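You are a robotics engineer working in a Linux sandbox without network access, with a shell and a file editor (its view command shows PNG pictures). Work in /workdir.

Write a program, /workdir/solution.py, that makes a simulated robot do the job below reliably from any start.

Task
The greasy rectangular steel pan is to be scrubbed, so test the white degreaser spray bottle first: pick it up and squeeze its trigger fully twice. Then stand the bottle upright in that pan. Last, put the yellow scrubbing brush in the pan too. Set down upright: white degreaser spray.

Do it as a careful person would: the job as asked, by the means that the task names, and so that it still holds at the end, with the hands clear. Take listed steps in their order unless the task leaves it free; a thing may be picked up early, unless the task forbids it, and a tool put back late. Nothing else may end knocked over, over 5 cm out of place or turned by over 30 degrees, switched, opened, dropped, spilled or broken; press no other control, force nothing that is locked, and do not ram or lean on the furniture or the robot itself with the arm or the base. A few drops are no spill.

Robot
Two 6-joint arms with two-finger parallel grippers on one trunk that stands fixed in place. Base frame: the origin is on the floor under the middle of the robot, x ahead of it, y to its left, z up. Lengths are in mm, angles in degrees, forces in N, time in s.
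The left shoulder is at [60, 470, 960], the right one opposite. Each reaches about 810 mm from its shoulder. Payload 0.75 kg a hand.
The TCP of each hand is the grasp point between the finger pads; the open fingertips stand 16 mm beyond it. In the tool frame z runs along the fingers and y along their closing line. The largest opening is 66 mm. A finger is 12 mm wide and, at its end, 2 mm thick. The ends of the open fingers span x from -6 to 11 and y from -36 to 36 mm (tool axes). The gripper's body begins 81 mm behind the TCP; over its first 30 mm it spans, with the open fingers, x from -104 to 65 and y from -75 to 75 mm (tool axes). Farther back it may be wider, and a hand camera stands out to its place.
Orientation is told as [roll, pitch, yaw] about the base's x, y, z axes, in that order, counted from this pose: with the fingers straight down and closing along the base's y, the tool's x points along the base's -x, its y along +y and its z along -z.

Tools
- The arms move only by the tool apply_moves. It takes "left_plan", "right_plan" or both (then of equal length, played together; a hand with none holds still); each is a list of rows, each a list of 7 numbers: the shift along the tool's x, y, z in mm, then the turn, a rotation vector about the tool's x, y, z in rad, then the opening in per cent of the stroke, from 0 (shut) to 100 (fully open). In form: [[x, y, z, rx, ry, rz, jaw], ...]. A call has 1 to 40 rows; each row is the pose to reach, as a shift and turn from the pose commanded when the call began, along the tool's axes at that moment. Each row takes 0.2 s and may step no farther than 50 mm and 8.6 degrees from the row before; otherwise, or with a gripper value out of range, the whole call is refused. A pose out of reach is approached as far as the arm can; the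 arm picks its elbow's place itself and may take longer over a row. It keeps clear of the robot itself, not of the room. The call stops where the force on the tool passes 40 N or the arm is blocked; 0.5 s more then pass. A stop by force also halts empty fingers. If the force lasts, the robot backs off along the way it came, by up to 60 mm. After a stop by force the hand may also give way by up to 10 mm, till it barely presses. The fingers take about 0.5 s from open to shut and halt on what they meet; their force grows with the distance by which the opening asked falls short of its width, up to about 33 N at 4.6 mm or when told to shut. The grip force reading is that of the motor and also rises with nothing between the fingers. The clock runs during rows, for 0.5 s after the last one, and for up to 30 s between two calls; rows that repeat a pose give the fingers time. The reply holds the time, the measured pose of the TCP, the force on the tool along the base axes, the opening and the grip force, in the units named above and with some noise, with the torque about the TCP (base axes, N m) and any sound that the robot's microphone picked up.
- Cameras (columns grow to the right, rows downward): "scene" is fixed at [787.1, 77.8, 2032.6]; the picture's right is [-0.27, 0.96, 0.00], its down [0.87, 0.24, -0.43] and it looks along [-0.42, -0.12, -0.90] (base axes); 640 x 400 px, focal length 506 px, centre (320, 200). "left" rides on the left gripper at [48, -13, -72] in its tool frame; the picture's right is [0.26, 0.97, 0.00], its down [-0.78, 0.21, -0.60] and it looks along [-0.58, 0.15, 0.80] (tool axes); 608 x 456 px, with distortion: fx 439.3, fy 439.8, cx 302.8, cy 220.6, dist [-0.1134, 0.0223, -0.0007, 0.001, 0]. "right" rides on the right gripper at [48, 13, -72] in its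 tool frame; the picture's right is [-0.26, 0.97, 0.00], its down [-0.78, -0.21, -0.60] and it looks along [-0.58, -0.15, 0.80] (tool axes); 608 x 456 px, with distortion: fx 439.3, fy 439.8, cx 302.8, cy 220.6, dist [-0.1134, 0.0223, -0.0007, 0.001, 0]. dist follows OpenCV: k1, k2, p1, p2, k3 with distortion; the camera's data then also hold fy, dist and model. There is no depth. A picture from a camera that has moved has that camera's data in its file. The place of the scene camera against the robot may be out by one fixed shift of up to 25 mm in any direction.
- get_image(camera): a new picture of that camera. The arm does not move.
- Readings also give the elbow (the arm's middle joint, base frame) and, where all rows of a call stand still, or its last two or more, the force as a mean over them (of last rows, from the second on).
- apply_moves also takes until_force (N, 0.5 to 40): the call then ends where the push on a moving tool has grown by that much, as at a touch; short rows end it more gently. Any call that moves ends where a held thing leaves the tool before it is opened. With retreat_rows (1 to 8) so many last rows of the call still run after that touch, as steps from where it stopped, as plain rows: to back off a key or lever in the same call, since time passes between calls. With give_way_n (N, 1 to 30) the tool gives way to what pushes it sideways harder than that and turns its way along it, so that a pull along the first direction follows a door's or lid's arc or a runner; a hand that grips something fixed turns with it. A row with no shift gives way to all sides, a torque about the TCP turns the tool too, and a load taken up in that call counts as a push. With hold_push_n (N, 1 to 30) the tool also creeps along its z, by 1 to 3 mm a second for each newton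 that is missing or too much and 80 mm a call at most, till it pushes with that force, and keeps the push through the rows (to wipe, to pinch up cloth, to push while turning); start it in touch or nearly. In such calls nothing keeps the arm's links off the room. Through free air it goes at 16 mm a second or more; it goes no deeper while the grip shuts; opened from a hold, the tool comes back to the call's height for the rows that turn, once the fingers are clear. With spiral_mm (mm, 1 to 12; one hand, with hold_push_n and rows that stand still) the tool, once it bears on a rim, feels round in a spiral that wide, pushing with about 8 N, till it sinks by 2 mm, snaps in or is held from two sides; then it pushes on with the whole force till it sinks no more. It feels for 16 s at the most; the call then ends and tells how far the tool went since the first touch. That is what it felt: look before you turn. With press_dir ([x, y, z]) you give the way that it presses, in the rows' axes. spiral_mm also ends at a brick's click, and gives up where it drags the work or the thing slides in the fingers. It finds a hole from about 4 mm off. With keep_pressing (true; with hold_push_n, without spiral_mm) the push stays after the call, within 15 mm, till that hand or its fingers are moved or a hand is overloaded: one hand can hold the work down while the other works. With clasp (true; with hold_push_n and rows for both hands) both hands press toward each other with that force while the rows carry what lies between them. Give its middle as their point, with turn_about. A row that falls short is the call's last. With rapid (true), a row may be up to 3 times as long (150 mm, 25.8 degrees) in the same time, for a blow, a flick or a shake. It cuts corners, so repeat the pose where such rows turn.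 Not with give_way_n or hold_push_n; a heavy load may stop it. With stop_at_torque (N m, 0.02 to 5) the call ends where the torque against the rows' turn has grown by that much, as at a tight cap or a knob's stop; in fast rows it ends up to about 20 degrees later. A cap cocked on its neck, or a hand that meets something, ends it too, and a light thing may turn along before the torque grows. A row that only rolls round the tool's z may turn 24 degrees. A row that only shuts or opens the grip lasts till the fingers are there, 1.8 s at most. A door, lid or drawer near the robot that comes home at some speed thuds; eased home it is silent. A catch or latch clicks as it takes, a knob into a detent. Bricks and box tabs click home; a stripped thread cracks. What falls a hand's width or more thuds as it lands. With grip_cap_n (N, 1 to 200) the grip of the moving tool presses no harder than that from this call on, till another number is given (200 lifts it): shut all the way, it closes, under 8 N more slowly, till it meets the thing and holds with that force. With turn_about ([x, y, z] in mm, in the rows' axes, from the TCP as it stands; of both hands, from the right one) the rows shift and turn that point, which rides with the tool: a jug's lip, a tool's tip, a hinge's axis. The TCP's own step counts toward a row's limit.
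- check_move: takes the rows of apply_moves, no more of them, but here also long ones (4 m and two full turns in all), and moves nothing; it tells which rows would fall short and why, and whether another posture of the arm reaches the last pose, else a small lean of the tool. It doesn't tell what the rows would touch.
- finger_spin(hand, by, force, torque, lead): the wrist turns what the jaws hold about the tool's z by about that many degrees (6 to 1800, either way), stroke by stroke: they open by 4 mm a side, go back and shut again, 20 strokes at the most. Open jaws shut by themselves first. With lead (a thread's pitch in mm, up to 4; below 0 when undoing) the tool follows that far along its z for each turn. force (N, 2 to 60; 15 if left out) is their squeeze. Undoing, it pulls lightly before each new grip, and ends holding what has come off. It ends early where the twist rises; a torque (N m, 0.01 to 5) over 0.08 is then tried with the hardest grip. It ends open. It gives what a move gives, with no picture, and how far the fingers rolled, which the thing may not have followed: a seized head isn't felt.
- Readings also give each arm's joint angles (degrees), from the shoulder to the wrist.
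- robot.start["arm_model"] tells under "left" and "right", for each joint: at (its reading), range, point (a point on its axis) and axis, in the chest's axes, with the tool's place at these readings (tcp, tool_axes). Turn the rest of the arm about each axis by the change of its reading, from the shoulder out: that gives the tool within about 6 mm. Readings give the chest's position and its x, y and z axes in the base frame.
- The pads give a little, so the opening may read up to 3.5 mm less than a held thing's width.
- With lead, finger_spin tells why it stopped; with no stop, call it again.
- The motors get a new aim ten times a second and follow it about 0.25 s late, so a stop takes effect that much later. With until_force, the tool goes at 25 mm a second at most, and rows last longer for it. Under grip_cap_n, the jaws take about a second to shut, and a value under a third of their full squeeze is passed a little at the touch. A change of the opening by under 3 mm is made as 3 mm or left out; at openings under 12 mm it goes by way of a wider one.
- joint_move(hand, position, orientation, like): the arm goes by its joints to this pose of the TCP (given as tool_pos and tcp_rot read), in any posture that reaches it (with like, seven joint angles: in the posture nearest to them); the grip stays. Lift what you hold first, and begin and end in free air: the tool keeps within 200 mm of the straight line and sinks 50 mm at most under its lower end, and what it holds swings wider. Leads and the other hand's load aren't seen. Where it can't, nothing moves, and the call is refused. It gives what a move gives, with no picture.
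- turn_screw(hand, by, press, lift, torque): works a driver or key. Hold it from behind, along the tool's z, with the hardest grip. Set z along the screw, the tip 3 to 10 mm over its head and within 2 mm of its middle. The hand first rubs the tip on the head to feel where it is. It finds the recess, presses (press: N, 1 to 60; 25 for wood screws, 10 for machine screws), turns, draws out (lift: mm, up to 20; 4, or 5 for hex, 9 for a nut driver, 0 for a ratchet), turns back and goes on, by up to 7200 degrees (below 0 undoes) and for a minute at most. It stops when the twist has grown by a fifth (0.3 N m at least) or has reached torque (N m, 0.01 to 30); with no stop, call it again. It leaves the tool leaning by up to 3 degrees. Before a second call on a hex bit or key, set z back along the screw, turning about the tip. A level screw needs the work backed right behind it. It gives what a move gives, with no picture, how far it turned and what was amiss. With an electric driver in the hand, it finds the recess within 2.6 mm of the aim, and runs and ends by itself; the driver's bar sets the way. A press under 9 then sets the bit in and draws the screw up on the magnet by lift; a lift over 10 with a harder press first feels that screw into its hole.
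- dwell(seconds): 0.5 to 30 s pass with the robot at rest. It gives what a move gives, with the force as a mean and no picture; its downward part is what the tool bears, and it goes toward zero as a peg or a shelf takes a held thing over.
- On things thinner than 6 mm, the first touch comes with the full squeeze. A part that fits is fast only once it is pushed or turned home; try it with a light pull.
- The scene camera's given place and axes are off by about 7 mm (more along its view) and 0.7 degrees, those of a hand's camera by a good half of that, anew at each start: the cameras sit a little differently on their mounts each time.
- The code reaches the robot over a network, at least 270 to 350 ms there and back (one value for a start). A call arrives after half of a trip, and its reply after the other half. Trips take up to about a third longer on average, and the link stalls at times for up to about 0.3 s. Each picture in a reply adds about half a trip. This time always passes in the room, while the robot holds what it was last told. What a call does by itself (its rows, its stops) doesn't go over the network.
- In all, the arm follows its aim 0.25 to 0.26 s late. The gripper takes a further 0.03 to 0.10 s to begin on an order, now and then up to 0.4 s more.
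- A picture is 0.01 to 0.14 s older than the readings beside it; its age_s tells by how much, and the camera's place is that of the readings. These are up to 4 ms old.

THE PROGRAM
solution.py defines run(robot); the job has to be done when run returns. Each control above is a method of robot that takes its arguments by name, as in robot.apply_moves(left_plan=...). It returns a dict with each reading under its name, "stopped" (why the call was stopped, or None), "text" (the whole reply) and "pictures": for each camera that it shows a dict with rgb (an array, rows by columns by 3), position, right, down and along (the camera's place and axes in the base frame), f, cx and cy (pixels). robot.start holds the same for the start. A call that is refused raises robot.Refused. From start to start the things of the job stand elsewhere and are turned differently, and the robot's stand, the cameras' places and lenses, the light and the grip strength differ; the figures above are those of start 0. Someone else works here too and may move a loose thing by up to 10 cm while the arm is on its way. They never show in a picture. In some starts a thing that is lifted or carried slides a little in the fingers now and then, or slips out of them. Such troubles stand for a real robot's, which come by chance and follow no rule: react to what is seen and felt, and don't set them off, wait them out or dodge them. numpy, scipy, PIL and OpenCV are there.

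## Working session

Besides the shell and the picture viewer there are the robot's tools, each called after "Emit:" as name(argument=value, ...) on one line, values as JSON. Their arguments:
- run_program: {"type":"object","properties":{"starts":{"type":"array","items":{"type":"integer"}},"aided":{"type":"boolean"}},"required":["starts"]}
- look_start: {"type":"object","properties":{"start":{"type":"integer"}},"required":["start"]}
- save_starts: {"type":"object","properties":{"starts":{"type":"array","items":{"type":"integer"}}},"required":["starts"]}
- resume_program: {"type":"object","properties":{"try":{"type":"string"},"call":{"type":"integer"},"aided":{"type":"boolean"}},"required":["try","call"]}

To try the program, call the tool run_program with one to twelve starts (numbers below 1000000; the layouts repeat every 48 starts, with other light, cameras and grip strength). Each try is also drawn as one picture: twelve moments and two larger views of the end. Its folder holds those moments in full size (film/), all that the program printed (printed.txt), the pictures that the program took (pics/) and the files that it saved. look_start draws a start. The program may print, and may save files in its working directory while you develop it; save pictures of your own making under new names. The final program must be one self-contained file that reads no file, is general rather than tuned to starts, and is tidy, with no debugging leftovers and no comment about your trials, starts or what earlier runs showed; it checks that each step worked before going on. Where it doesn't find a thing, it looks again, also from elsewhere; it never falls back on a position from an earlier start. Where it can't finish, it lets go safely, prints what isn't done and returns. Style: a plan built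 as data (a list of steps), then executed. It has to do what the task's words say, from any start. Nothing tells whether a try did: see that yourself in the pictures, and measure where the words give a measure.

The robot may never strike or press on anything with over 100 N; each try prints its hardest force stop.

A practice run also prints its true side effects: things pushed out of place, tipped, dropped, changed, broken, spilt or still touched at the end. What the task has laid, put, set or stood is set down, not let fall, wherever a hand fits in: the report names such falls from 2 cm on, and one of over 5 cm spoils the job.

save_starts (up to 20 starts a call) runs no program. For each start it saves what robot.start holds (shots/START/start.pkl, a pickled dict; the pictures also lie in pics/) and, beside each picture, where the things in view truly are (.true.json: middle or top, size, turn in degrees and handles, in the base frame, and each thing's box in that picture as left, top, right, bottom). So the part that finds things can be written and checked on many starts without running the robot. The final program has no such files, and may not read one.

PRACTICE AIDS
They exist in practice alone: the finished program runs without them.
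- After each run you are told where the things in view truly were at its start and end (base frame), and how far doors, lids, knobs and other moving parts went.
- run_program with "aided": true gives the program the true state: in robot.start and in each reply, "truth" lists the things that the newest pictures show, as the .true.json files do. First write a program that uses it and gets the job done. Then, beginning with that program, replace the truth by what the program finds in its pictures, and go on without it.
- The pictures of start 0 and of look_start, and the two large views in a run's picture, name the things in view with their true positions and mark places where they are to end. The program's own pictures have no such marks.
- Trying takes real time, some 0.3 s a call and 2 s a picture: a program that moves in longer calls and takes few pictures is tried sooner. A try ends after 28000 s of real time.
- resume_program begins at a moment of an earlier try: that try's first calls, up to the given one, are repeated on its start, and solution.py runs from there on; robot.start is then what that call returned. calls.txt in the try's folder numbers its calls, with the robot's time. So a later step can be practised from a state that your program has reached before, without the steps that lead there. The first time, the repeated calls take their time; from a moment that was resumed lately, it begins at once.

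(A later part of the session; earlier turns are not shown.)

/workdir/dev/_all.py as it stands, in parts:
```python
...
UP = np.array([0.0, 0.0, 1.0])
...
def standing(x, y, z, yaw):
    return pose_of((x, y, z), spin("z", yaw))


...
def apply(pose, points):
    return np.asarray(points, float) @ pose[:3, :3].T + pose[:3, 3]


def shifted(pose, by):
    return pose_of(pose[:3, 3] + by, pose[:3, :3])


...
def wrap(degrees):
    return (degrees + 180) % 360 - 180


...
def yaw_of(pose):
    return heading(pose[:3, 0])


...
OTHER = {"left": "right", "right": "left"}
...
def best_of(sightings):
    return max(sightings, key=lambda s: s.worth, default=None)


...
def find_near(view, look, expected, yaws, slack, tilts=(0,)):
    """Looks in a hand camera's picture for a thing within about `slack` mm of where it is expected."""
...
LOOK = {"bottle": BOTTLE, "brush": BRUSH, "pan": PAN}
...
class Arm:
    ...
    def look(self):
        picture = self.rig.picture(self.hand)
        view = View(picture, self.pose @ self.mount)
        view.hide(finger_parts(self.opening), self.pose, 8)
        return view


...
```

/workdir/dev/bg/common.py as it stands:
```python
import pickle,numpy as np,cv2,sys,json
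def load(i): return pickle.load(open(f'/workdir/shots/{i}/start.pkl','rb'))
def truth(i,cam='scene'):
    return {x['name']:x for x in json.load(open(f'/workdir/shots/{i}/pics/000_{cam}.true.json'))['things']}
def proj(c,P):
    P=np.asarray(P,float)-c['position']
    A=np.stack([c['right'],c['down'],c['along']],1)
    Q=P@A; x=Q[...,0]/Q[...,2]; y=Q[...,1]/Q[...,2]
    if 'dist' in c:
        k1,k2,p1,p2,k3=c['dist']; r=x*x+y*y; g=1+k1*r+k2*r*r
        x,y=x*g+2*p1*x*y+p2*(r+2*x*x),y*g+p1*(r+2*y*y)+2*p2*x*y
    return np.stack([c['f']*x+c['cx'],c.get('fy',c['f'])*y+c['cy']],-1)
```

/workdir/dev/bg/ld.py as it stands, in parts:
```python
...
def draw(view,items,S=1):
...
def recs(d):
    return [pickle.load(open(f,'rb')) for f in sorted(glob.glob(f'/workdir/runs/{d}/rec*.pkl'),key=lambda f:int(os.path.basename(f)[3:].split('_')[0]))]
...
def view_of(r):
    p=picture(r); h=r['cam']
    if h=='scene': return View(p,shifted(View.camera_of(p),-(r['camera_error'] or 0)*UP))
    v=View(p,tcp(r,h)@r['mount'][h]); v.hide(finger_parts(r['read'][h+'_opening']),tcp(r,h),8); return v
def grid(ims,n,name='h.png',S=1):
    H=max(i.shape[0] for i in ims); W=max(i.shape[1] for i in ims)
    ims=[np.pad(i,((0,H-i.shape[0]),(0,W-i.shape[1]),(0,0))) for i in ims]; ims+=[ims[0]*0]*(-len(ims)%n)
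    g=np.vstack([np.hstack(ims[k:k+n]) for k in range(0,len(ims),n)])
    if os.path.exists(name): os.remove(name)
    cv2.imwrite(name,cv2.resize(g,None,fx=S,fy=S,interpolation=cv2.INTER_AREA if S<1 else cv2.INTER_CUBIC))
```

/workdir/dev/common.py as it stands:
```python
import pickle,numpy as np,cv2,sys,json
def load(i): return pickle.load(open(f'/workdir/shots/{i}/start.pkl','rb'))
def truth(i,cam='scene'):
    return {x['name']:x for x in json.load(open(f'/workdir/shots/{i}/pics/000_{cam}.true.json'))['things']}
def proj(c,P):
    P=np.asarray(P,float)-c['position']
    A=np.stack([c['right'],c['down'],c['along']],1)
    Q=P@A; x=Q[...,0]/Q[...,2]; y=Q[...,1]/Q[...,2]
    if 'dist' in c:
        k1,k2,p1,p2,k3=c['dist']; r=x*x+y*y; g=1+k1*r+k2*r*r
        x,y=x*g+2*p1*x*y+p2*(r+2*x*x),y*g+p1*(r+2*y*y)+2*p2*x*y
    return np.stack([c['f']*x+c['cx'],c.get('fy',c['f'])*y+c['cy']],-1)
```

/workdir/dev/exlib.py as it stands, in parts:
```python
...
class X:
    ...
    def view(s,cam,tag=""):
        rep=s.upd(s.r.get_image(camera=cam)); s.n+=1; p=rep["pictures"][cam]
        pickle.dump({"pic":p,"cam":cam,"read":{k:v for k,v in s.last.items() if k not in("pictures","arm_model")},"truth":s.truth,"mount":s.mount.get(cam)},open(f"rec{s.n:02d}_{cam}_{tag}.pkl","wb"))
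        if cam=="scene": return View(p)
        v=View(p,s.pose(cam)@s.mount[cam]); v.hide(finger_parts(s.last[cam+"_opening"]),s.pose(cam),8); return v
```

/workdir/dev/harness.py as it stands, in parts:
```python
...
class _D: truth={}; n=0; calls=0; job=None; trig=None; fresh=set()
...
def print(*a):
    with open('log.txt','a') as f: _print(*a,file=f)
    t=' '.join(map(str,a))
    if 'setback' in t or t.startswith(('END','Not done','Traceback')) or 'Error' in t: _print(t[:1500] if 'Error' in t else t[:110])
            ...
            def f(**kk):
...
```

```bash
cd /workdir; for s in 3041 3038 2035; do echo == $s; grep -v "TEXT" runs/040_start$s/log.txt | grep -B5 "setback" | cut -c1-190; done; grep -h "PULL\|SHUT\|REFUSED" runs/040_*/log.txt | cut -c1-130
```

```text
== 3041
   [54 t114] SHUT 47.1 true [406.4  49.6 990. ] yaw 168 tilt 1 inpan [ 24.7  45.6 135. ] trigger 22.0
   [58 t132] PULL None [0.18, 0.19, 0.16, 0.11, 0.14, 0.13]
squeeze the trigger fully again
   [60 t132] #24 l bottle sc 0.16 seen 0.43 col 1.00 d [-14.5   3.9  19.4] dyaw -1 tilt 1.5 tcp [ 16.1 -13.2 237.7]
   [61 t132] #25 l bottle sc 0.33 seen 0.40 col 1.00 d [ 27.9 -15.1  15.5] dyaw -23 tilt 3.6 tcp [ 65.2 -15.7 241.5]
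  setback: the left hand's camera doesn't see the bottle
== 3038
   [50 t97] SHUT 49.3 true [364.6  48.7 986. ] yaw 149 tilt 6 inpan [-28.3  24.4 131. ] trigger 22.0
   [53 t108] PULL 22 [0.34, 0.32, 0.31, 0.38, 0.46, 0.51]
squeeze the trigger fully again
   [55 t108] #24 l bottle sc 0.15 seen 0.48 col 0.93 d [-10.    5.2  -5.3] dyaw -3 tilt 2.2 tcp [ 18.  -17.8 257.4]
   [56 t108] #25 l bottle sc 0.13 seen 0.37 col 0.89 d [10.  40.8 -1.6] dyaw 22 tilt 4.4 tcp [ 29.   11.2 257. ]
  setback: the left hand's camera doesn't see the bottle
--
   [125 t246] #47 survey bottle [330. 148. 859.] 134 err [1.4 6.6] brush [ 333. -262.  855.] -59 err [4.4 3.7] pan [392.  83. 855.] 90 err [2.8 6.2]
   [126 t246] #48 r brush sc 0.75 seen 0.81 col 0.74 d [-10.1  26.9  -6.2] dyaw -1 tilt 0.1 tcp [ 86.5  -3.1 167.1]
   [128 t250] #49 r brush sc 0.88 seen 0.64 col 0.73 d [ 1.1 -4.4  0.6] dyaw 0 tilt 0.5 tcp [ 52.    0.3 161.3]
   [130 t253] #50 r brush sc 0.06 seen 0.64 col 0.38 d [15.8 22.3  5.8] dyaw -3 tilt 0.6 tcp [ 30.3 -24.  114.9]
   [131 t253] #51 r brush sc 0.33 seen 0.48 col 0.91 d [36.3 10.8 12.7] dyaw -15 tilt 1.1 tcp [ 18.1 -32.9 108.7]
  setback: the right hand's camera doesn't see the brush
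== 2035
   [45 t102] #16 l bottle sc 0.74 seen 0.48 col 1.00 d [-1.   0.4  1.2] dyaw 0 tilt 5.3 tcp [ 49.6  36.7 268.7]
   [47 t106] #17 l bottle sc 0.67 seen 0.56 col 0.98 d [-0.7 -0.3  1.3] dyaw 0 tilt 5.0 tcp [ 32.6  17.9 259.2]
squeeze the trigger fully
   [49 t106] #19 l bottle sc 0.36 seen 0.53 col 1.00 d [-0.4 -7.3  0.5] dyaw -0 tilt 0.7 tcp [ 36.4  21.  261.4]
   [50 t106] #20 l bottle sc 0.65 seen 0.55 col 0.95 d [-0.  -0.   0.1] dyaw -2 tilt 4.9 tcp [ 32.6  18.  259.3]
  setback: a pose is out of the left arm's reach
   [88 t179] SHUT 50.0 true [361.1 101.7 983. ] yaw 159 tilt 3 inpan [ 68.3 -28.5 128. ] trigger 22.0
   [92 t192] PULL 22 [0.51, 0.51, 0.49, 0.48, 0.56, 0.66]
   [100 t208] SHUT 50.7 true [362.  100.5 983. ] yaw 157 tilt 4 inpan [ 68.1 -27.  128. ] trigger 22.0
   [103 t219] PULL 22 [0.48, 0.49, 0.5, 0.49, 0.56, 0.6]
   [138 t284] SHUT 49.0 true [358.3  58.5 960. ] yaw 44 tilt 4 inpan [-81.5 -51.8 105. ] trigger 22.0
   [142 t299] PULL 22 [0.54, 0.54, 0.53, 0.61, 0.51, 0.6]
   [150 t316] SHUT 48.6 true [358.3  58.5 960. ] yaw 44 tilt 4 inpan [-81.5 -51.8 105. ] trigger 22.0
   [154 t330] PULL 22 [0.53, 0.53, 0.59, 0.6, 0.54, 0.59]
   [80 t160] SHUT 47.9 true [ 340.9  -49.  1005. ] yaw 38 tilt 5 trigger 22.0
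   [84 t173] PULL 22 [0.48, 0.49, 0.51, 0.53, 0.5, 0.55]
   [91 t188] SHUT 49.7 true [ 338.9  -51.  1008. ] yaw 38 tilt 4 trigger 22.0
   [95 t201] PULL 22 [0.55, 0.53, 0.55, 0.58, 0.56, 0.61]
   [9 t20] REFUSED joint_move it found no way there; nothing moved [ 31.  20.   0. 109.  18. -48. -14.]
   [86 t178] SHUT 50.4 true [421.  108.5 979. ] yaw 157 tilt 3 inpan [-83.9  33.  124. ] trigger 22.0
   [89 t189] PULL 22 [0.49, 0.48, 0.49, 0.5, 0.57, 0.58]
   [96 t204] SHUT 50.6 true [420.  108.5 978. ] yaw 157 tilt 3 inpan [-84.9  33.1 123. ] trigger 22.0
   [99 t215] PULL 22 [0.5, 0.48, 0.43, 0.51, 0.55, 0.57]
   [48 t96] SHUT 48.6 true [339.6   3.1 930. ] yaw -10 tilt 1 trigger 22.0
   [51 t108] PULL 22 [0.48, 0.51, 0.49, 0.47, 0.55, 0.6]
   [58 t122] SHUT 48.4 true [337.6   4.2 932. ] yaw -11 tilt 2 trigger 22.0
   [61 t134] PULL 22 [0.47, 0.49, 0.42, 0.46, 0.5, 0.59]
   [53 t105] SHUT 47.2 true [419.1 -60.2 907. ] yaw 160 tilt 5 trigger 22.0
   [57 t124] PULL None [0.15, 0.19, 0.19, 0.28, 0.34, 0.2]
   [65 t143] SHUT 50.5 true [418.1 -59.3 906. ] yaw 159 tilt 5 trigger 22.0
   [68 t155] PULL 22 [0.59, 0.58, 0.58, 0.58, 0.61, 0.66]
   [53 t114] SHUT 50.8 true [ 321.2 -100.4  916. ] yaw 43 tilt 1 trigger 22.0
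   [57 t134] PULL 22 [0.48, 0.52, 0.55, 0.54, 0.51, 0.59]
   [65 t155] SHUT 50.8 true [ 322.3 -102.5  917. ] yaw 44 tilt 1 trigger 22.0
   [69 t175] PULL 22 [0.55, 0.58, 0.6, 0.59, 0.54, 0.6]
   [50 t97] SHUT 49.3 true [364.6  48.7 986. ] yaw 149 tilt 6 inpan [-28.3  24.4 131. ] trigger 22.0
   [53 t108] PULL 22 [0.34, 0.32, 0.31, 0.38, 0.46, 0.51]
   [85 t164] SHUT 50.0 true [369.9  -6.6 996. ] yaw 156 tilt 7 inpan [-83.6  19.1 141. ] trigger 22.0
   [88 t175] PULL 22 [0.47, 0.42, 0.35, 0.4, 0.53, 0.59]
   [54 t114] SHUT 47.1 true [406.4  49.6 990. ] yaw 168 tilt 1 inpan [ 24.7  45.6 135. ] trigger 22.0
   [58 t132] PULL None [0.18, 0.19, 0.16, 0.11, 0.14, 0.13]
   [94 t198] SHUT 49.0 true [407.4  94.6 998. ] yaw 168 tilt 2 inpan [  8.4   3.7 143. ] trigger 22.0
   [98 t213] PULL 22 [0.33, 0.22, 0.32, 0.33, 0.42, 0.51]
   [113 t247] SHUT 50.0 true [339.9 -49.7 923. ] yaw 155 tilt 2 trigger 22.0
   [117 t260] PULL 22 [0.39, 0.39, 0.41, 0.41, 0.44, 0.53]
   [124 t275] SHUT 50.2 true [340.7 -52.1 923. ] yaw 152 tilt 2 trigger 22.0
   [127 t287] PULL 22 [0.53, 0.53, 0.51, 0.52, 0.55, 0.59]
   [86 t163] SHUT 50.4 true [436.3  44.5 978. ] yaw 167 tilt 2 inpan [-79.7   4.5 123. ] trigger 22.0
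   [89 t175] PULL 22 [0.56, 0.56, 0.56, 0.57, 0.55, 0.63]
   [96 t189] SHUT 49.8 true [436.3  45.5 974. ] yaw 167 tilt 2 inpan [-79.7   5.5 119. ] trigger 22.0
   [99 t201] PULL 22 [0.55, 0.54, 0.54, 0.57, 0.56, 0.63]
   [47 t93] SHUT 48.6 true [ 340.2    2.3 1007. ] yaw -42 tilt 0 trigger 22.0
   [50 t105] PULL 22 [0.58, 0.57, 0.56, 0.57, 0.6, 0.65]
   [59 t125] SHUT 49.3 true [ 337.2    2.3 1009. ] yaw -42 tilt 2 trigger 22.0
   [63 t140] PULL 22 [0.58, 0.59, 0.65, 0.65, 0.57, 0.68]
```

```bash
cd /workdir/dev; cat > t12.py <<'E'
from ld import *
import sys
ims=[]
for d,k in eval(sys.argv[1]):
    r=recs(d)[k-1]; v=view_of(r); items=[]
    im=draw(v,[])
    for name,exp,p,a in r['fits'][:1]:
        im=draw(v,[(LOOK[name].parts,exp)])
    cv2.putText(im,f'{d[-4:]} #{k}',(5,20),0,0.7,(255,255,0),2); ims.append(im)
grid(ims,3,S=0.8)
E
python t12.py "[('040_start2029',3),('040_start3058',3),('040_start3058',6),('040_start3058',10),('040_start3058',13),('040_start3058',17),('040_start2029',36),('040_start3041',24),('040_start3038',24)]"; cat src/d_vision.py
```

```text
# ---------------------------------------------------------------- vision
# A thing is found by laying its shape's outline over the edges of a picture: a search over
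# places and turns first, then a least-squares fit of the pose.

DIRECTIONS = 16
UNSEEN = 0.25


@dataclass
class Sighting:
    pose: np.ndarray
    score: float        # how well the outline lies on edges, 0 to 1
    seen: float         # share of the outline that is in view
    colour: float       # how well the inside has the thing's colour, 0 to 1

    @property
    def worth(self):
        return self.seen * self.score + (1 - self.seen) * 0.5 + 0.3 * (self.colour - 1)


def sample(image, pixels):
    grid = np.asarray(pixels, np.float32).reshape(len(pixels), -1, 2)
    values = cv2.remap(image, grid, None, cv2.INTER_LINEAR, borderMode=cv2.BORDER_CONSTANT)
    return values.reshape(np.shape(pixels)[:-1] + image.shape[2:])


class View:
    """A picture, freed of distortion and colour cast, with its camera."""

    def __init__(self, picture, camera=None):
        rgb = np.asarray(picture["rgb"], np.float32)
        self.f, self.centre = picture["f"], np.array([picture["cx"], picture["cy"]], float)
        self.camera = self.camera_of(picture) if camera is None else camera
        self.open = np.ones(rgb.shape[:2], np.float32)
        if picture.get("dist") is not None:
            lens = np.array([[self.f, 0, self.centre[0]], [0, picture.get("fy", self.f), self.centre[1]], [0, 0, 1]])
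            self.centre = self.centre + 20
            ideal = np.array([[self.f, 0, self.centre[0]], [0, self.f, self.centre[1]], [0, 0, 1]])
            maps = cv2.initUndistortRectifyMap(lens, np.asarray(picture["dist"], float), None, ideal,
                                               (rgb.shape[1] + 40, rgb.shape[0] + 40), cv2.CV_32FC1)
            rgb = cv2.remap(rgb, *maps, cv2.INTER_LINEAR, borderMode=cv2.BORDER_REPLICATE)
            self.open = cv2.remap(self.open, *maps, cv2.INTER_NEAREST)
        self.open = cv2.erode(self.open, np.ones((5, 5)), borderValue=0)
        some = rgb[::4, ::4].reshape(-1, 3)
        brightest = np.maximum(np.percentile(some, 99, axis=0), 205)
        self.glare = cv2.erode((cv2.blur(rgb, (2, 2)) > brightest - 7).all(2).astype(np.float32), np.ones((3, 3)))
        high, low = some.max(1), some.min(1)
        grey = some[(high > 70) & (high < 245) & (high - low < 0.33 * high)]
        if len(grey) > 200:
            rgb = rgb / np.median(grey / grey.mean(1, keepdims=True), axis=0).astype(np.float32)
        self.rgb = rgb
        self.channels = {}

    @staticmethod
    def camera_of(picture):
        axes = np.stack([picture[name] for name in ("right", "down", "along")], axis=1)
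        return pose_of(picture["position"], Rotation.from_matrix(axes).as_matrix())

    def project(self, points):
        local = apply(inverse(self.camera), points)
        return self.centre + self.f * local[..., :2] / np.maximum(local[..., 2:], 1.0)

    def ray(self, pixel):
        return self.camera[:3, :3] @ np.append((pixel - self.centre) / self.f, 1.0)

    def at_height(self, pixel, z):
        ray = self.ray(pixel)
        return self.camera[:3, 3] + ray * (z - self.camera[2, 3]) / ray[2]

    def hulls(self, parts, pose):
        """For each part in front of the camera: the corners on its outline, and their pixels."""
        to_camera = inverse(self.camera) @ pose
        for part in parts:
            local = apply(to_camera, part)
            ahead = local[:, 2] > 0.3 * np.hypot(local[:, 0], local[:, 1]) + 5
            if ahead.sum() >= 3:
                pixels = self.centre + self.f * local[ahead, :2] / local[ahead, 2:]
                order = cv2.convexHull(pixels.astype(np.float32), returnPoints=False)[:, 0]
                if len(order) >= 3:
                    yield part[ahead][order], pixels[order]

    def hide(self, parts, pose, margin):
        """Leaves what lies behind these parts out of all fits."""
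        for _, pixels in self.hulls(parts, pose):
            corners = np.round(pixels).astype(np.int32)
            cv2.fillConvexPoly(self.open, corners, 0.0)
            cv2.polylines(self.open, [corners], True, 0.0, 2 * margin)

    def telling(self, look):
        """Where an edge of such a thing would show: a white one's doesn't in glare."""
        return self.open * (1 - self.glare) if look.colour == "white" else self.open

    def outline(self, parts, pose, count):
        """About `count` points on the outline: in the thing's frame, as pixels, and their normals."""
        hulls = list(self.hulls(parts, pose))
        if not hulls:
            return np.zeros((0, 3)), np.zeros((0, 2)), np.zeros((0, 2))
        sides = [np.roll(pixels, -1, axis=0) - pixels for _, pixels in hulls]
        corners, starts = (np.concatenate(x) for x in zip(*hulls))
        ends = np.concatenate([np.roll(c, -1, axis=0) for c, _ in hulls])
        first = np.cumsum([0] + [len(s) for s in sides[:-1]])
        sides = np.concatenate(sides)
        normals = unit(sides[:, ::-1] * (1, -1))
        away = np.linalg.norm(starts + sides / 2 - self.centre, axis=1) / self.f
        lengths = np.linalg.norm(sides, axis=1) * (away < 2) + 1e-6
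        reached = np.cumsum(lengths)
        count = int(count * (2 if len(hulls) > 1 else 1))
        marks = (np.arange(count) + 0.5) * reached[-1] / count
        side = np.searchsorted(reached, marks)
        share = 1 - ((reached[side] - marks) / lengths[side])[:, None]
        points = corners[side] + share * (ends[side] - corners[side])
        pixels = self.project(apply(pose, points))
        beyond = (pixels + 1.5 * normals[side]) @ normals.T - (starts * normals).sum(1)
        free = (np.maximum.reduceat(beyond, first, axis=1) > 0).all(1)
        return points[free], pixels[free], normals[side][free]

    def channel(self, colour):
        """The gradient of a measure that is high inside such a thing, and its colour's likeness."""
        if colour not in self.channels:
            red, green, blue = cv2.split(cv2.GaussianBlur(self.rgb, (0, 0), 0.8))
            high, low = np.maximum(np.maximum(red, green), blue), np.minimum(np.minimum(red, green), blue)
            if colour == "white":
                measure = (low + (red + green + blue) / 3) / 8
                likeness = np.clip((low - 50) / 70, 0, 1) * np.clip(2.2 - 8 * (high - low) / (high + 1), 0, 1)
            elif colour == "yellow":
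                likeness = (np.minimum(red, green) - blue - 1.2 * np.maximum(abs(red - green) - 0.2 * high, 0)
                            - 2 * np.maximum(green - red, 0)) / (high + 25)
                measure, likeness = 30 * np.clip(likeness, 0.05, 0.4), np.clip(5 * likeness - 0.5, 0, 1)
            elif colour == "brown":
                measure = -14 * np.log(blue + 25)
                likeness = np.clip(8 * (np.minimum(green, red) - blue) / (high + 10), 0, 1) * (red > 1.05 * green)
            else:
                measure, likeness = -14 * np.log(high + 25), np.clip((130 - high) / 50, 0, 1)
            gradient = np.dstack([cv2.Sobel(measure, cv2.CV_32F, *order) / 8 for order in ((1, 0), (0, 1))])
            ramp = (cv2.GaussianBlur(gradient, (0, 0), 3) * gradient).sum(2) / ((gradient ** 2).sum(2) + 1e-6)
            gradient *= np.clip(1.25 * (1 - ramp), 0, 1)[..., None]
            self.channels[colour] = gradient, cv2.blur(likeness.astype(np.float32), (3, 3))
        return self.channels[colour]

    @staticmethod
    def edge_worth(gradient, normals, reverse):
        """Strength and likeness (0 to 1) of an outline with these normals, given the gradients."""
        inward = -(gradient[..., 0] * normals[..., 0] + gradient[..., 1] * normals[..., 1])
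        aligned = (inward ** 2 / (gradient[..., 0] ** 2 + gradient[..., 1] ** 2 + 0.02)) ** 2
        worth = aligned * np.where(inward > 0, np.float32(1), np.float32(reverse))
        return np.abs(inward) * worth, np.tanh(np.abs(inward) / 0.7) * worth

    def search(self, look, poses, reach, stride):
        """Slides each pose's outline by up to `reach` pixels; gives (worth, pose, shift), best first."""
        gradient, likeness = self.channel(look.colour)
        steps = int(reach // stride)
        rim = 2 * steps + 2
        maps, telling = [], self.telling(look)
        for angle in np.arange(DIRECTIONS) * 2 * np.pi / DIRECTIONS:
            worth = self.edge_worth(gradient, np.float32([np.cos(angle), np.sin(angle)]), look.reverse)[1]
            worth = cv2.dilate(cv2.blur(worth, (2, 2)), np.ones((stride + 1, stride + 1)))
            maps.append(np.where(telling > 0, cv2.blur(worth, (stride + 1, stride + 1)), UNSEEN))
        maps.append(np.where(self.open > 0, likeness, 0.7))
        maps = [np.pad(m[::stride, ::stride], rim, constant_values=UNSEEN if i < DIRECTIONS else 0.7)
                for i, m in enumerate(maps)]
        limit = np.array(maps[0].shape[::-1]) - steps - 1

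        def slide(pixels, layers):
            total = np.zeros((2 * steps + 1, 2 * steps + 1), np.float32)
            for (u, v), layer in zip(np.clip(np.round(pixels / stride).astype(int) + rim, steps, limit), layers):
                total += maps[layer][v - steps:v + steps + 1, u - steps:u + steps + 1]
            return total / len(pixels)

        found = []
        for pose in poses:
            _, pixels, normals = self.outline(look.parts, pose, 110)
            if len(pixels):
                layers = np.round(np.arctan2(normals[:, 1], normals[:, 0]) * DIRECTIONS / (2 * np.pi)).astype(int)
                total = slide(pixels, layers % DIRECTIONS)
                total += 0.3 * slide(self.project(apply(pose, look.inside)), itertools.repeat(DIRECTIONS))
                v, u = np.unravel_index(total.argmax(), total.shape)
                found.append((total[v, u], pose, (np.array([u, v]) - steps) * stride))
        return sorted(found, key=lambda f: -f[0])

    def fit(self, look, pose, slack, reaches=(8, 5, 3, 3)):
        """Draws the pose onto the nearest edges. slack: expected error along and about x, y, z."""
        gradient, likeness = self.channel(look.colour)
        spread = np.concatenate([slack[:3], np.radians(slack[3:])])
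        moved, telling = np.zeros(6), self.telling(look)
        for reach in reaches:
            points, pixels, normals = self.outline(look.parts, pose, 260)
            shown = sample(telling, pixels) > 0.99 if len(pixels) else np.zeros(0, bool)
            if shown.sum() < 12:
                return Sighting(pose, 0.0, 0.0, 0.0)
            points, pixels, normals = apply(pose, points[shown]), pixels[shown], normals[shown]
            offsets = np.linspace(-reach, reach, 4 * reach + 1)
            across = sample(gradient, pixels[:, None] + offsets[:, None] * normals[:, None])
            strength, worth = self.edge_worth(across, normals[:, None], look.reverse)
            peak = np.zeros(strength.shape, bool)
            peak[:, 1:-1] = (strength[:, 1:-1] >= strength[:, :-2]) & (strength[:, 1:-1] > strength[:, 2:])
            best = (peak * worth * strength ** 0.3 * np.exp(-(offsets / reach) ** 2)).argmax(1)
            rows = np.arange(len(best))
            gaps, trust = offsets[best], (worth * peak)[rows, best]
            middle = apply(pose, look.middle)
            nudges = [np.broadcast_to(e, points.shape) for e in np.eye(3)]
            nudges += [np.cross(e, points - middle) for e in np.eye(3)]
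            slopes = np.stack([((self.project(points + 1e-3 * n) - pixels) * normals).sum(1) / 1e-3
                               for n in nudges], axis=1)
            step = np.zeros(6)
            for width in np.linspace(0.6 * reach, 0.25 * reach, 5):
                weights = 0.1 * trust / (1 + ((gaps - slopes @ step) / width) ** 2) ** 2
                step = np.linalg.solve(slopes.T @ (weights[:, None] * slopes) + np.diag(spread ** -2.0),
                                       slopes.T @ (weights * gaps) - moved / spread ** 2)
            moved += step
            pose = shifted(turned(pose, turn_matrix(step[3:]), middle), step[:3])
        near = np.abs(offsets - (slopes @ step)[:, None]) <= 1.3
        inside = self.project(apply(pose, look.inside))
        clear = sample(self.open, inside) > 0.99
        colour = sample(likeness, inside[clear]).mean() if clear.any() else 0.7
        return Sighting(pose, float((worth * near * peak).max(1).mean()), float(shown.mean()), float(colour))


def slid_on_level(view, look, pose, shift):
    """The pose moved on its level so that it shows `shift` pixels away."""
    middle = apply(pose, look.middle)
    return shifted(pose, view.at_height(view.project(middle) + shift, middle[2]) - middle)


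def best_of(sightings):
    return max(sightings, key=lambda s: s.worth, default=None)


WORK_AREA = np.array([[200.0, -600.0], [800.0, 500.0]])
ON_LEVEL = np.array([30, 30, 25, 0.3, 0.3, 20.0])


def colour_patches(view, look, z, least_area):
    """Middles, on the level z, of the larger patches of a thing's colour in the work area."""
    mask = cv2.morphologyEx((view.channel(look.colour)[1] > 0.5).astype(np.uint8), cv2.MORPH_OPEN, np.ones((3, 3)))
    _, _, stats, middles = cv2.connectedComponentsWithStats(mask)
    scale = (view.camera[2, 3] - z) / view.f
    places = [view.at_height(middle, z) for middle, stat in zip(middles[1:], stats[1:])
              if stat[cv2.CC_STAT_AREA] * scale ** 2 > least_area]
    return [p for p in places if (p[:2] > WORK_AREA[0]).all() and (p[:2] < WORK_AREA[1]).all()]


def likeliest(view, look, poses, reach, stride, count):
    """The best few results of a search, as poses, with only a few at one place."""
    kept = []
    for _, pose, shift in view.search(look, poses, reach, stride):
        pose = slid_on_level(view, look, pose, shift)
        if len(kept) < count and sum(1 + (angle_between(pose, k) < 25) for k in kept if distance(pose, k) < 40) < 3:
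            kept.append(pose)
    return kept


def find_among(view, look, poses, reach, count):
    """The best fit near one of some poses, after a coarse and a fine search."""
    rough = likeliest(view, look, poses, reach, 2, count)
    poses = [shifted(pose @ standing(0, 0, 0, yaw), up * UP) for pose in rough for yaw in range(-8, 9, 4)
             for up in ((-20, 0, 20) if look is PAN else (0,))]
    return best_of(view.fit(look, pose, ON_LEVEL, (4, 3, 3)) for pose in likeliest(view, look, poses, 14, 1, 8))


def area_cells(size):
    return [(x, y) for x in np.arange(WORK_AREA[0, 0] + size / 2, WORK_AREA[1, 0], size)
            for y in np.arange(WORK_AREA[0, 1] + size / 2, WORK_AREA[1, 1], size)]


def find_pan(view):
    poses = [standing(x, y, COUNTER, yaw) for x, y in area_cells(200) for yaw in range(0, 180, 8)]
    return find_among(view, PAN, poses, 56, 4)


def find_brush(view):
    poses = [standing(x, y, COUNTER, yaw) for x, y, _ in colour_patches(view, BRUSH, COUNTER + 55, 1200)
             for yaw in range(0, 360, 10)]
    return find_among(view, BRUSH, poses, 24, 8)


def find_bottle(view):
    cells = [standing(x, y, COUNTER, 0) for x, y in area_cells(100)]
    likely = [cell for _, cell, _ in view.search(PLAIN_BOTTLE, cells, 28, 2)[:16]]
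    poses = [cell @ standing(0, 0, 0, yaw) for cell in likely for yaw in range(0, 360, 15)]
    return find_among(view, BOTTLE, poses, 28, 40)


def find_near(view, look, expected, yaws, slack, tilts=(0,)):
    """Looks in a hand camera's picture for a thing within about `slack` mm of where it is expected."""
    middle = apply(expected, look.middle)
    sight = middle - view.camera[:3, 3]
    span = np.linalg.norm(sight)
    depths = np.linspace(-slack, slack, 2 * int(round(slack / span / 0.07)) + 1) if slack > 0.035 * span else [0]
    poses = [shifted(turned(expected @ standing(0, 0, 0, yaw), turn_matrix(np.radians(tilt) * unit(sight)), middle),
                     depth * unit(sight)) for yaw in yaws for depth in depths for tilt in tilts]
    sightings = []
    for _, pose, shift in view.search(look, poses, min(view.f * (slack / span + 0.09), 200), 4)[:8]:
        middle = apply(pose, look.middle)
        depth = apply(inverse(view.camera), middle)[2]
        place = view.camera[:3, 3] + depth * view.ray(view.project(middle) + shift)
        sightings.append(view.fit(look, shifted(pose, place - middle), np.array([15, 15, 15, 4, 4, 15.0]),
                                  (12, 8, 5, 3, 3)))
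    return best_of(sightings)


def find_from_afar(view, look):
    """Searches all of the work area that a hand's camera has in view."""
    cells = [standing(x, y, COUNTER, 0) for x, y in area_cells(200)]
    found = [find_near(view, look, cell, range(0, 360, 20), 80) for cell in cells
             if (np.abs(view.project(apply(cell, look.middle)) - view.centre) < view.centre + 40).all()]
    return best_of(s for s in found if s and s.seen > 0.6 and s.colour > 0.45 and abs(s.pose[2, 3] - COUNTER) < 50)


def trigger_pull(view, pose):
    """By how many degrees a close picture shows the trigger pulled, or None."""
    found = {angle: find_near(view, bottle_look(angle), pose, (-12, 0, 12), 10) for angle in (10, 14, 16, 18, 20, 22)}
    scores = {angle: s.score + 0.02 * (angle == TRIGGER_STOP) for angle, s in found.items() if s and s.score > 0.45}
    return max(scores, key=scores.get, default=None)


def collar_slope(view, pose):
    """How steeply a hand's camera looks up at the dark underside of the held bottle's collar, or None."""
    camera = apply(inverse(pose), view.camera[:3, 3])
    toward = unit(camera * (1, 1, 0))
    angles = np.radians(heading(toward) + np.arange(-72, 73, 8))
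    shifts = np.array(list(itertools.product(np.arange(-15.0, 29), range(-4, 5, 2), np.arange(-50.0, 10))))
    shifts = shifts @ np.array([toward, np.cross(UP, toward), UP])
    grey = np.log(cv2.GaussianBlur(view.rgb.mean(2), (0, 0), 1.2) + 10)

    def shade(radius, z):
        arc = np.stack([radius * np.cos(angles), radius * np.sin(angles), np.full(len(angles), z)], axis=1)
        return sample(grey, view.project(apply(pose, arc + shifts[:, None])))

    underside, side = shade(COLLAR_RADIUS - 0.8, COLLAR), shade(COLLAR_RADIUS, COLLAR + 1.5)
    neck = np.maximum(shade(COLLAR_RADIUS, COLLAR - 7), shade(COLLAR_RADIUS, COLLAR - 10))
    worth = np.tanh((side - underside) / 0.4).mean(1) + np.tanh((neck - underside)[:, 6:-6] / 0.4).mean(1)
    sight = COLLAR_RADIUS * toward + COLLAR * UP + shifts[worth.argmax()] - camera
    return -sight[2] / (sight @ toward) if worth.max() > 1.1 else None
```

View /workdir/dev/h.png

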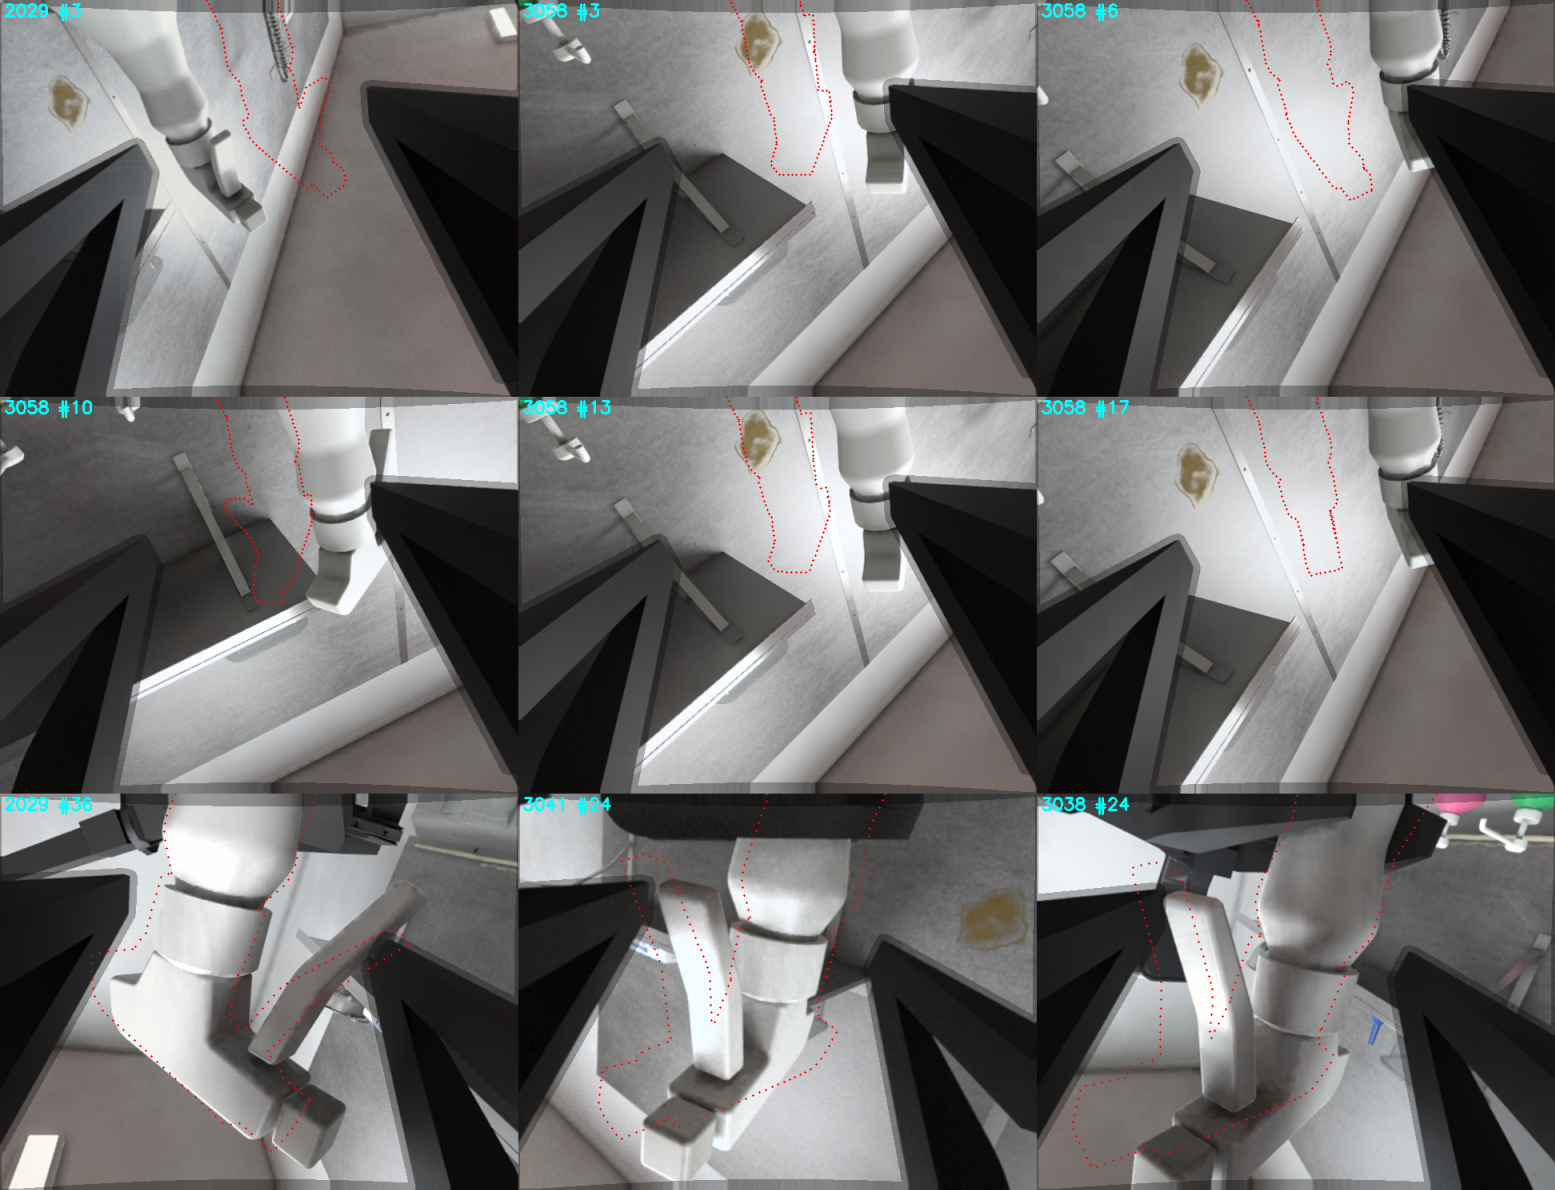

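```bash
cd /workdir/dev; cat src/c_shapes.py | sed -n 1,103p; cat t_trig.py; ls ../runs | wc -l; du -sh ../runs; ls ../runs | awk -F_ '{print $1}' | uniq -c | tail -12
```

```text
# ---------------------------------------------------------------- shapes
# A shape is a list of convex parts, each given by its corner points. A thing's origin is
# the middle of its foot; x runs toward the bottle's nozzle or along the brush or the pan.

COUNTER = 855.0
BOTTLE_RADIUS, BOTTLE_HEIGHT = 42.0, 310.0
COLLAR, COLLAR_RADIUS = 252.5, 16.4
PAN_HEIGHT, PAN_FLOOR = 100.0, 4.0
PAN_OUTSIDE, PAN_MOUTH, PAN_BOTTOM = np.array([[162.5, 132.5], [147.5, 117.5], [135.0, 105.0]])
BRUSH_HALF, BRUSH_HEIGHT = np.array([82.0, 32.0]), 84.0


def lathe(*rings):
    angles = np.linspace(0, 2 * np.pi, 28, endpoint=False)
    return np.array([(r * np.cos(a), r * np.sin(a), z) for z, r in rings for a in angles])


def plate(half_width, *corners):
    """An x-z polygon, thickened along y."""
    return np.array([(x, y, z) for x, z in corners for y in (-half_width, half_width)], float)


def slab(heights, *corners):
    """An x-y polygon, mirrored in y and thickened along z."""
    return np.array([(x, s * y, z) for x, y in corners for s in (-1, 1) for z in heights], float)


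def tube(half_width, half_depth, *path):
    """An oval tube along an x-z path, as one part for each stretch."""
    path = np.array(path, float)
    across = unit(np.gradient(path, axis=0))[:, ::-1] * (-1, 1)
    angles = np.linspace(0, 2 * np.pi, 12, endpoint=False)
    rings = [[(x + half_depth * np.cos(a) * u, half_width * np.sin(a), z + half_depth * np.cos(a) * v)
              for a in angles] for (x, z), (u, v) in zip(path, across)]
    return [np.array(a + b) for a, b in zip(rings, rings[1:])]


def rounded_rectangle(half, radius, z):
    angles = np.radians([0, 22.5, 45, 67.5, 90])
    return np.array([(sx * (half[0] - radius + radius * np.cos(a)),
                      sy * (half[1] - radius + radius * np.sin(a)), z)
                     for sx in (-1, 1) for sy in (-1, 1) for a in angles])


BOTTLE_BODY = [
    lathe((0, 39), (4, 42), (50, 42), (95, 42), (138, 42), (146, 41.5), (152, 38.8), (191, 20)),
    lathe((191, 20), (215, 16.1)),
    lathe((215, 16.1), (236.6, 19.1), (240.6, 18.5), (252.5, 12.6)),
    lathe((252.5, 16.4), (272, 16.4)),
]
TRIGGER_PIVOT, TRIGGER_STOP = np.array([33.5, 0, 293]), 22
TRIGGER = [
    plate(5.3, (27, 289), (36.1, 288.4), (42.2, 264.5), (34.2, 262.5)),
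    plate(5.3, (42.2, 264.5), (34.2, 262.5), (50.7, 237.1), (55.2, 239.6)),
]
BOTTLE_HEAD = [
    plate(10.2, (-13.3, 272), (11.8, 272), (15.8, 292), (-20.1, 288.5)),
    plate(10.4, (-34.8, 291), (-19, 287.7), (41.6, 294.7), (41, 307), (39, 310), (-22.5, 308.4),
          (-28.8, 305.7), (-32.5, 299.3)),
    plate(7.2, (41, 295.7), (54.7, 295.7), (54.7, 308.8), (41, 308.8)),
]
BRUSH_PARTS = [
    slab((25.5, 32.5), (-81, 16), (-74, 24), (0, 29.2), (41.6, 31.6), (57, 26.8), (74.5, 12.5), (82, 4)),
    *tube(13.7, 8.5, (-61.5, 32), (-66.5, 58), (-62, 68.5), (-51, 75.5), (0, 75.5), (36.5, 75), (48, 67.6),
          (53, 56.5), (59, 32)),
]


@dataclass(frozen=True, eq=False)
class Look:
    """How a thing shows in a picture."""
    parts: list
    colour: str         # its entry in View.channel
    reverse: float      # worth of an edge whose contrast runs the wrong way
    middle: tuple       # the point that it is turned about in a fit
    inside: list        # points that show its colour


def bottle_look(pulled):
    trigger = [TRIGGER_PIVOT + (part - TRIGGER_PIVOT) @ spin("y", pulled).T for part in TRIGGER]
    return Look(BOTTLE_BODY + BOTTLE_HEAD + trigger, "white", 0.7, (0, 0, 240),
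                [(0, 0, z) for z in (30, 70, 150, 180, 210, 240, 300)])


BOTTLE = bottle_look(0)
PLAIN_BOTTLE = Look(BOTTLE_BODY, "white", 0.5, (0, 0, 130), BOTTLE.inside)
BRUSH = Look(BRUSH_PARTS, "yellow", 0.0, (0, 0, 60),
             [(x, 0, z) for x in (-45, -15, 15, 45) for z in (35, 75)])
PAN = Look([rounded_rectangle(PAN_MOUTH, 22, PAN_HEIGHT)], "brown", 0.0, (0, 0, PAN_HEIGHT),
           [(x, y, PAN_HEIGHT) for x in (-100, -35, 35, 100) for y in (-70, 0, 70)])


def finger_parts(opening):
    """Both fingers in the tool's frame."""
    sections = ((16.6, -2.3, 7.7, 0, 1.6), (-45, -22.6, 21, 5.3, 26))
    return [np.array([(x, side * (opening / 2 + y), z) for z, low, high, inner, outer in sections
                      for x in (low, high) for y in (inner, outer)]) for side in (-1, 1)]


FULL_OPENING = 66.0
FINGERS = Look(finger_parts(FULL_OPENING), "black", 0.0, (0, 0, 16), [(0, -37, 8), (0, 37, 8)])


from ld import *
import time
np.set_printoptions(suppress=True,precision=1,linewidth=200)
PIV=np.array([33.5,0,293.])
def pulled(a): return [(p-PIV)@spin('y',a).T+PIV for p in BOTTLE_HEAD[-2:]]
ims=[]
for d in sorted(os.listdir('../runs')):
    if not glob.glob(f'../runs/{d}/rec*.pkl'): continue
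    last=None
    try: R=recs(d)
    except Exception as e: continue
    for k,r in enumerate(R,1):
        h=r.get('cam','scene')
        if h=='scene' or 'fits' not in r or 'held' not in r: continue
        if r['fits'] and r['fits'][-1][2] is not None: last=r['fits'][-1][2]
        if r['held'][OTHER[h]][0]=='bottle' and 40<r['read'][h+'_opening']<62 and last is not None:
            v=view_of(r); t0=time.time()
            res=[]
            for a in (4,10,14,16,18,20,22,24):
                look=Look(BOTTLE_BODY+BOTTLE_HEAD[:-2]+pulled(a),"white",0.7,BOTTLE.middle,BOTTLE.inside)
                s=find_near(v,look,last,(-12,0,12),10); res.append((s.score,a,s.pose,look))
            b=max(res,key=lambda x:x[0])
            print(d,k,r['read'][h+'_opening'],'true',r['truth']['degreaser trigger']['now'],'best',b[1],[round(x[0],2) for x in res],f'{time.time()-t0:.0f}s',flush=True)
            v.rgb=v.rgb**0.7*255**0.3; ims.append(draw(v,[(b[3].parts,b[2])]))
grid(ims[:16],4,S=0.55)
93
2.7G	../runs
      5 026
      1 027
      4 028
      8 032
      1 033
      1 034
      1 035
     12 036
      1 037
      1 038
      1 039
     12 040
```

```bash
cd /workdir/dev; cat > mkset.py <<'E'
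from ld import *
A=[];B=[];C=[]
for d in sorted(os.listdir('../runs')):
    if d[:3]<'032' or not glob.glob(f'../runs/{d}/rec*.pkl'): continue
    try: R=recs(d)
    except Exception as e: continue
    last=None
    for k,r in enumerate(R):
        h=r.get('cam','scene')
        if h=='scene' or 'fits' not in r: continue
        other=r['held'][OTHER[h]][0]
        if r['fits']:
            name,exp,p,a=r['fits'][0]
            if a[0]==45:
                nxt=[x['fits'][0] for x in R[k+1:k+4] if x['cam']==h and x['fits']]
                good=[f[2] for f in nxt if f[3][0]==12 and f[2] is not None]
                A.append((d,k+1,r,name,exp,good[0] if good else None,other))
            elif other=='bottle' and last is not None and a[0]==10: B.append((d,k+1,r,last,p))
            if p is not None: last=p
        elif other=='bottle' and 40<r['read'][h+'_opening']<62 and last is not None:
            C.append((d,k+1,r,last,r['truth']['degreaser trigger']['now']))
pickle.dump((A,B,C),open('sets.pkl','wb')); print(len(A),len(B),len(C))
for d,k,r,name,exp,t,o in A:
    if t is not None: print(d,k,name,o,(apply(t,LOOK[name].middle)-apply(exp,LOOK[name].middle)).round(),round(wrap(yaw_of(t)-yaw_of(exp))))
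E
python mkset.py | awk 'NR==1{print} NR>1' | sed 's/_start/ /' | head -120 | paste - - | column -t -s$'\t' | cut -c1-150
```

```text
bash: column: command not found
```

```bash
cd /workdir/dev; python mkset.py > /tmp/o.txt; head -1 /tmp/o.txt; python - <<'E'
import pickle,sys
sys.path.insert(0,'/workdir/dev')
from ld import *
A,B,C=pickle.load(open('sets.pkl','rb'))
for kind in (('bottle',None),('bottle','bottle'),('brush',None)):
    E=np.array([np.append(apply(t,LOOK[name].middle)-apply(exp,LOOK[name].middle),wrap(yaw_of(t)-yaw_of(exp))) for d,k,r,name,exp,t,o in A if t is not None and (name,o)==kind])
    print(kind,len(E),'xy',np.sort(np.hypot(E[:,0],E[:,1]).round())[-14:],'z',np.sort(E[:,2].round())[[0,1,-2,-1]],'yaw',np.sort(abs(E[:,3]).round())[-6:])
E
```

```text
54 100 38
('bottle', None) 16 xy [ 8. 10. 13. 13. 16. 20. 23. 24. 27. 30. 35. 42. 45. 51.] z [-16. -11.  12.  15.] yaw [3. 3. 3. 4. 5. 5.]
('bottle', 'bottle') 16 xy [ 2.  6.  7.  8. 10. 11. 14. 14. 15. 16. 18. 19. 20. 20.] z [-12.  -7.  13.  16.] yaw [ 3.  4.  4.  6. 11. 22.]
('brush', None) 16 xy [ 8. 11. 12. 13. 13. 13. 13. 14. 15. 18. 19. 21. 22. 24.] z [-12.  -6.  15.  17.] yaw [3. 3. 3. 3. 4. 4.]
```

```bash
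cd /workdir/dev; cat > t_first.py <<'E'
from ld import *
import time
np.set_printoptions(suppress=True,precision=2,linewidth=200)
A,B,C=pickle.load(open('sets.pkl','rb'))
def near2(view, look, expected, yaws, slack, tilts=(0,)):
    right=view.camera[:3,0]
    return best_of(s for a in (-1,0,1) if (s:=find_near(view,look,shifted(expected,a*40*right),yaws,slack,tilts)))
rng=np.random.default_rng(0)
V={'old':lambda v,l,e:find_near(v,l,e,(-12,0,12),45,(-4,0,4)),'old65':lambda v,l,e:find_near(v,l,e,(-12,0,12),65,(-4,0,4)),
   'new':lambda v,l,e:near2(v,l,e,(-12,0,12),45,(-4,0,4)),'new0':lambda v,l,e:near2(v,l,e,(0,),50,(-4,0,4))}
res={k:[] for k in V}; T={k:0 for k in V}
for d,k,r,name,exp,t,o in A:
    if name!='bottle' or o: continue
    v=view_of(r); look=LOOK[name]
    if t is None or d.endswith('3058') and k<18:
        b=np.array({'2029':(38,25,0),'3058':(-50,25,0)}.get(d[-4:],(0,0,0)))
        print(d,k,[(n,round(s.score,2),round(s.seen,2),(s.pose-exp)[:3,3].round(),round(wrap(yaw_of(s.pose)-yaw_of(exp)))) for n,f in V.items() for s in [f(v,look,exp)]])
        continue
    for j in range(3):
        a=rng.uniform(0,6.3); e=shifted(standing(*t[:3,3],yaw_of(t)+rng.normal(0,5)),np.array([np.cos(a),np.sin(a),0])*rng.uniform(45,70)+UP*rng.normal(0,8))
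        for n,f in V.items():
            t0=time.time(); s=f(v,look,e); T[n]+=time.time()-t0
            res[n].append(s is not None and s.score>0.45 and np.linalg.norm(apply(s.pose,look.middle)-apply(t,look.middle))<20 and abs(wrap(yaw_of(s.pose)-yaw_of(t)))<20)
for n in V: print(n,np.mean(res[n]),len(res[n]),T[n]/len(res[n]))
E
python t_first.py
```

```text
040_start2029 3 [('old', 0.28, 0.31, array([ 25., -67., -13.]), 11), ('old65', 0.19, 0.42, array([ 54., -39.,  75.]), -5), ('new', 0.67, 0.39, array([ 61., -19.,  17.]), -5), ('new0', 0.65, 0.33, array([ 61., -18.,  18.]), -5)]
040_start3058 3 [('old', 0.33, 0.23, array([23., 15., 43.]), -21), ('old65', 0.34, 0.32, array([31., 20., 61.]), -21), ('new', 0.33, 0.23, array([23., 15., 43.]), -21), ('new0', 0.75, 0.17, array([-36.,  20.,   9.]), -1)]
040_start3058 6 [('old', 0.19, 0.22, array([29., -0., 41.]), -4), ('old65', 0.28, 0.3, array([-16., -34.,  39.]), 8), ('new', 0.29, 0.29, array([-22., -15.,  33.]), 7), ('new0', 0.3, 0.28, array([-13.,  -7.,  38.]), 6)]
040_start3058 10 [('old', 0.42, 0.27, array([-38.,  10.,   8.]), 0), ('old65', 0.38, 0.32, array([-38.,  12.,   9.]), 21), ('new', 0.46, 0.27, array([-36.,   9.,   8.]), 0), ('new0', 0.46, 0.28, array([-35.,  10.,   8.]), 0)]
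040_start3058 13 [('old', 0.25, 0.24, array([-52.,  20.,  61.]), 15), ('old65', 0.26, 0.35, array([-59., -32.,   4.]), -21), ('new', 0.71, 0.22, array([-36.,  20.,  10.]), -1), ('new0', 0.74, 0.22, array([-36.,  20.,  10.]), -1)]
040_start3058 17 [('old', 0.24, 0.18, array([10., -3., 54.]), 12), ('old65', 0.25, 0.31, array([ 16., -19.,  75.]), -11), ('new', 0.24, 0.18, array([10., -3., 54.]), 12), ('new0', 0.71, 0.19, array([-38.,  23.,   8.]), 0)]
old 0.75 48 0.20522878567377725
old65 0.75 48 0.23966887096563974
new 0.8958333333333334 48 0.5881330768267313
new0 0.9166666666666666 48 0.4403172830740611
```

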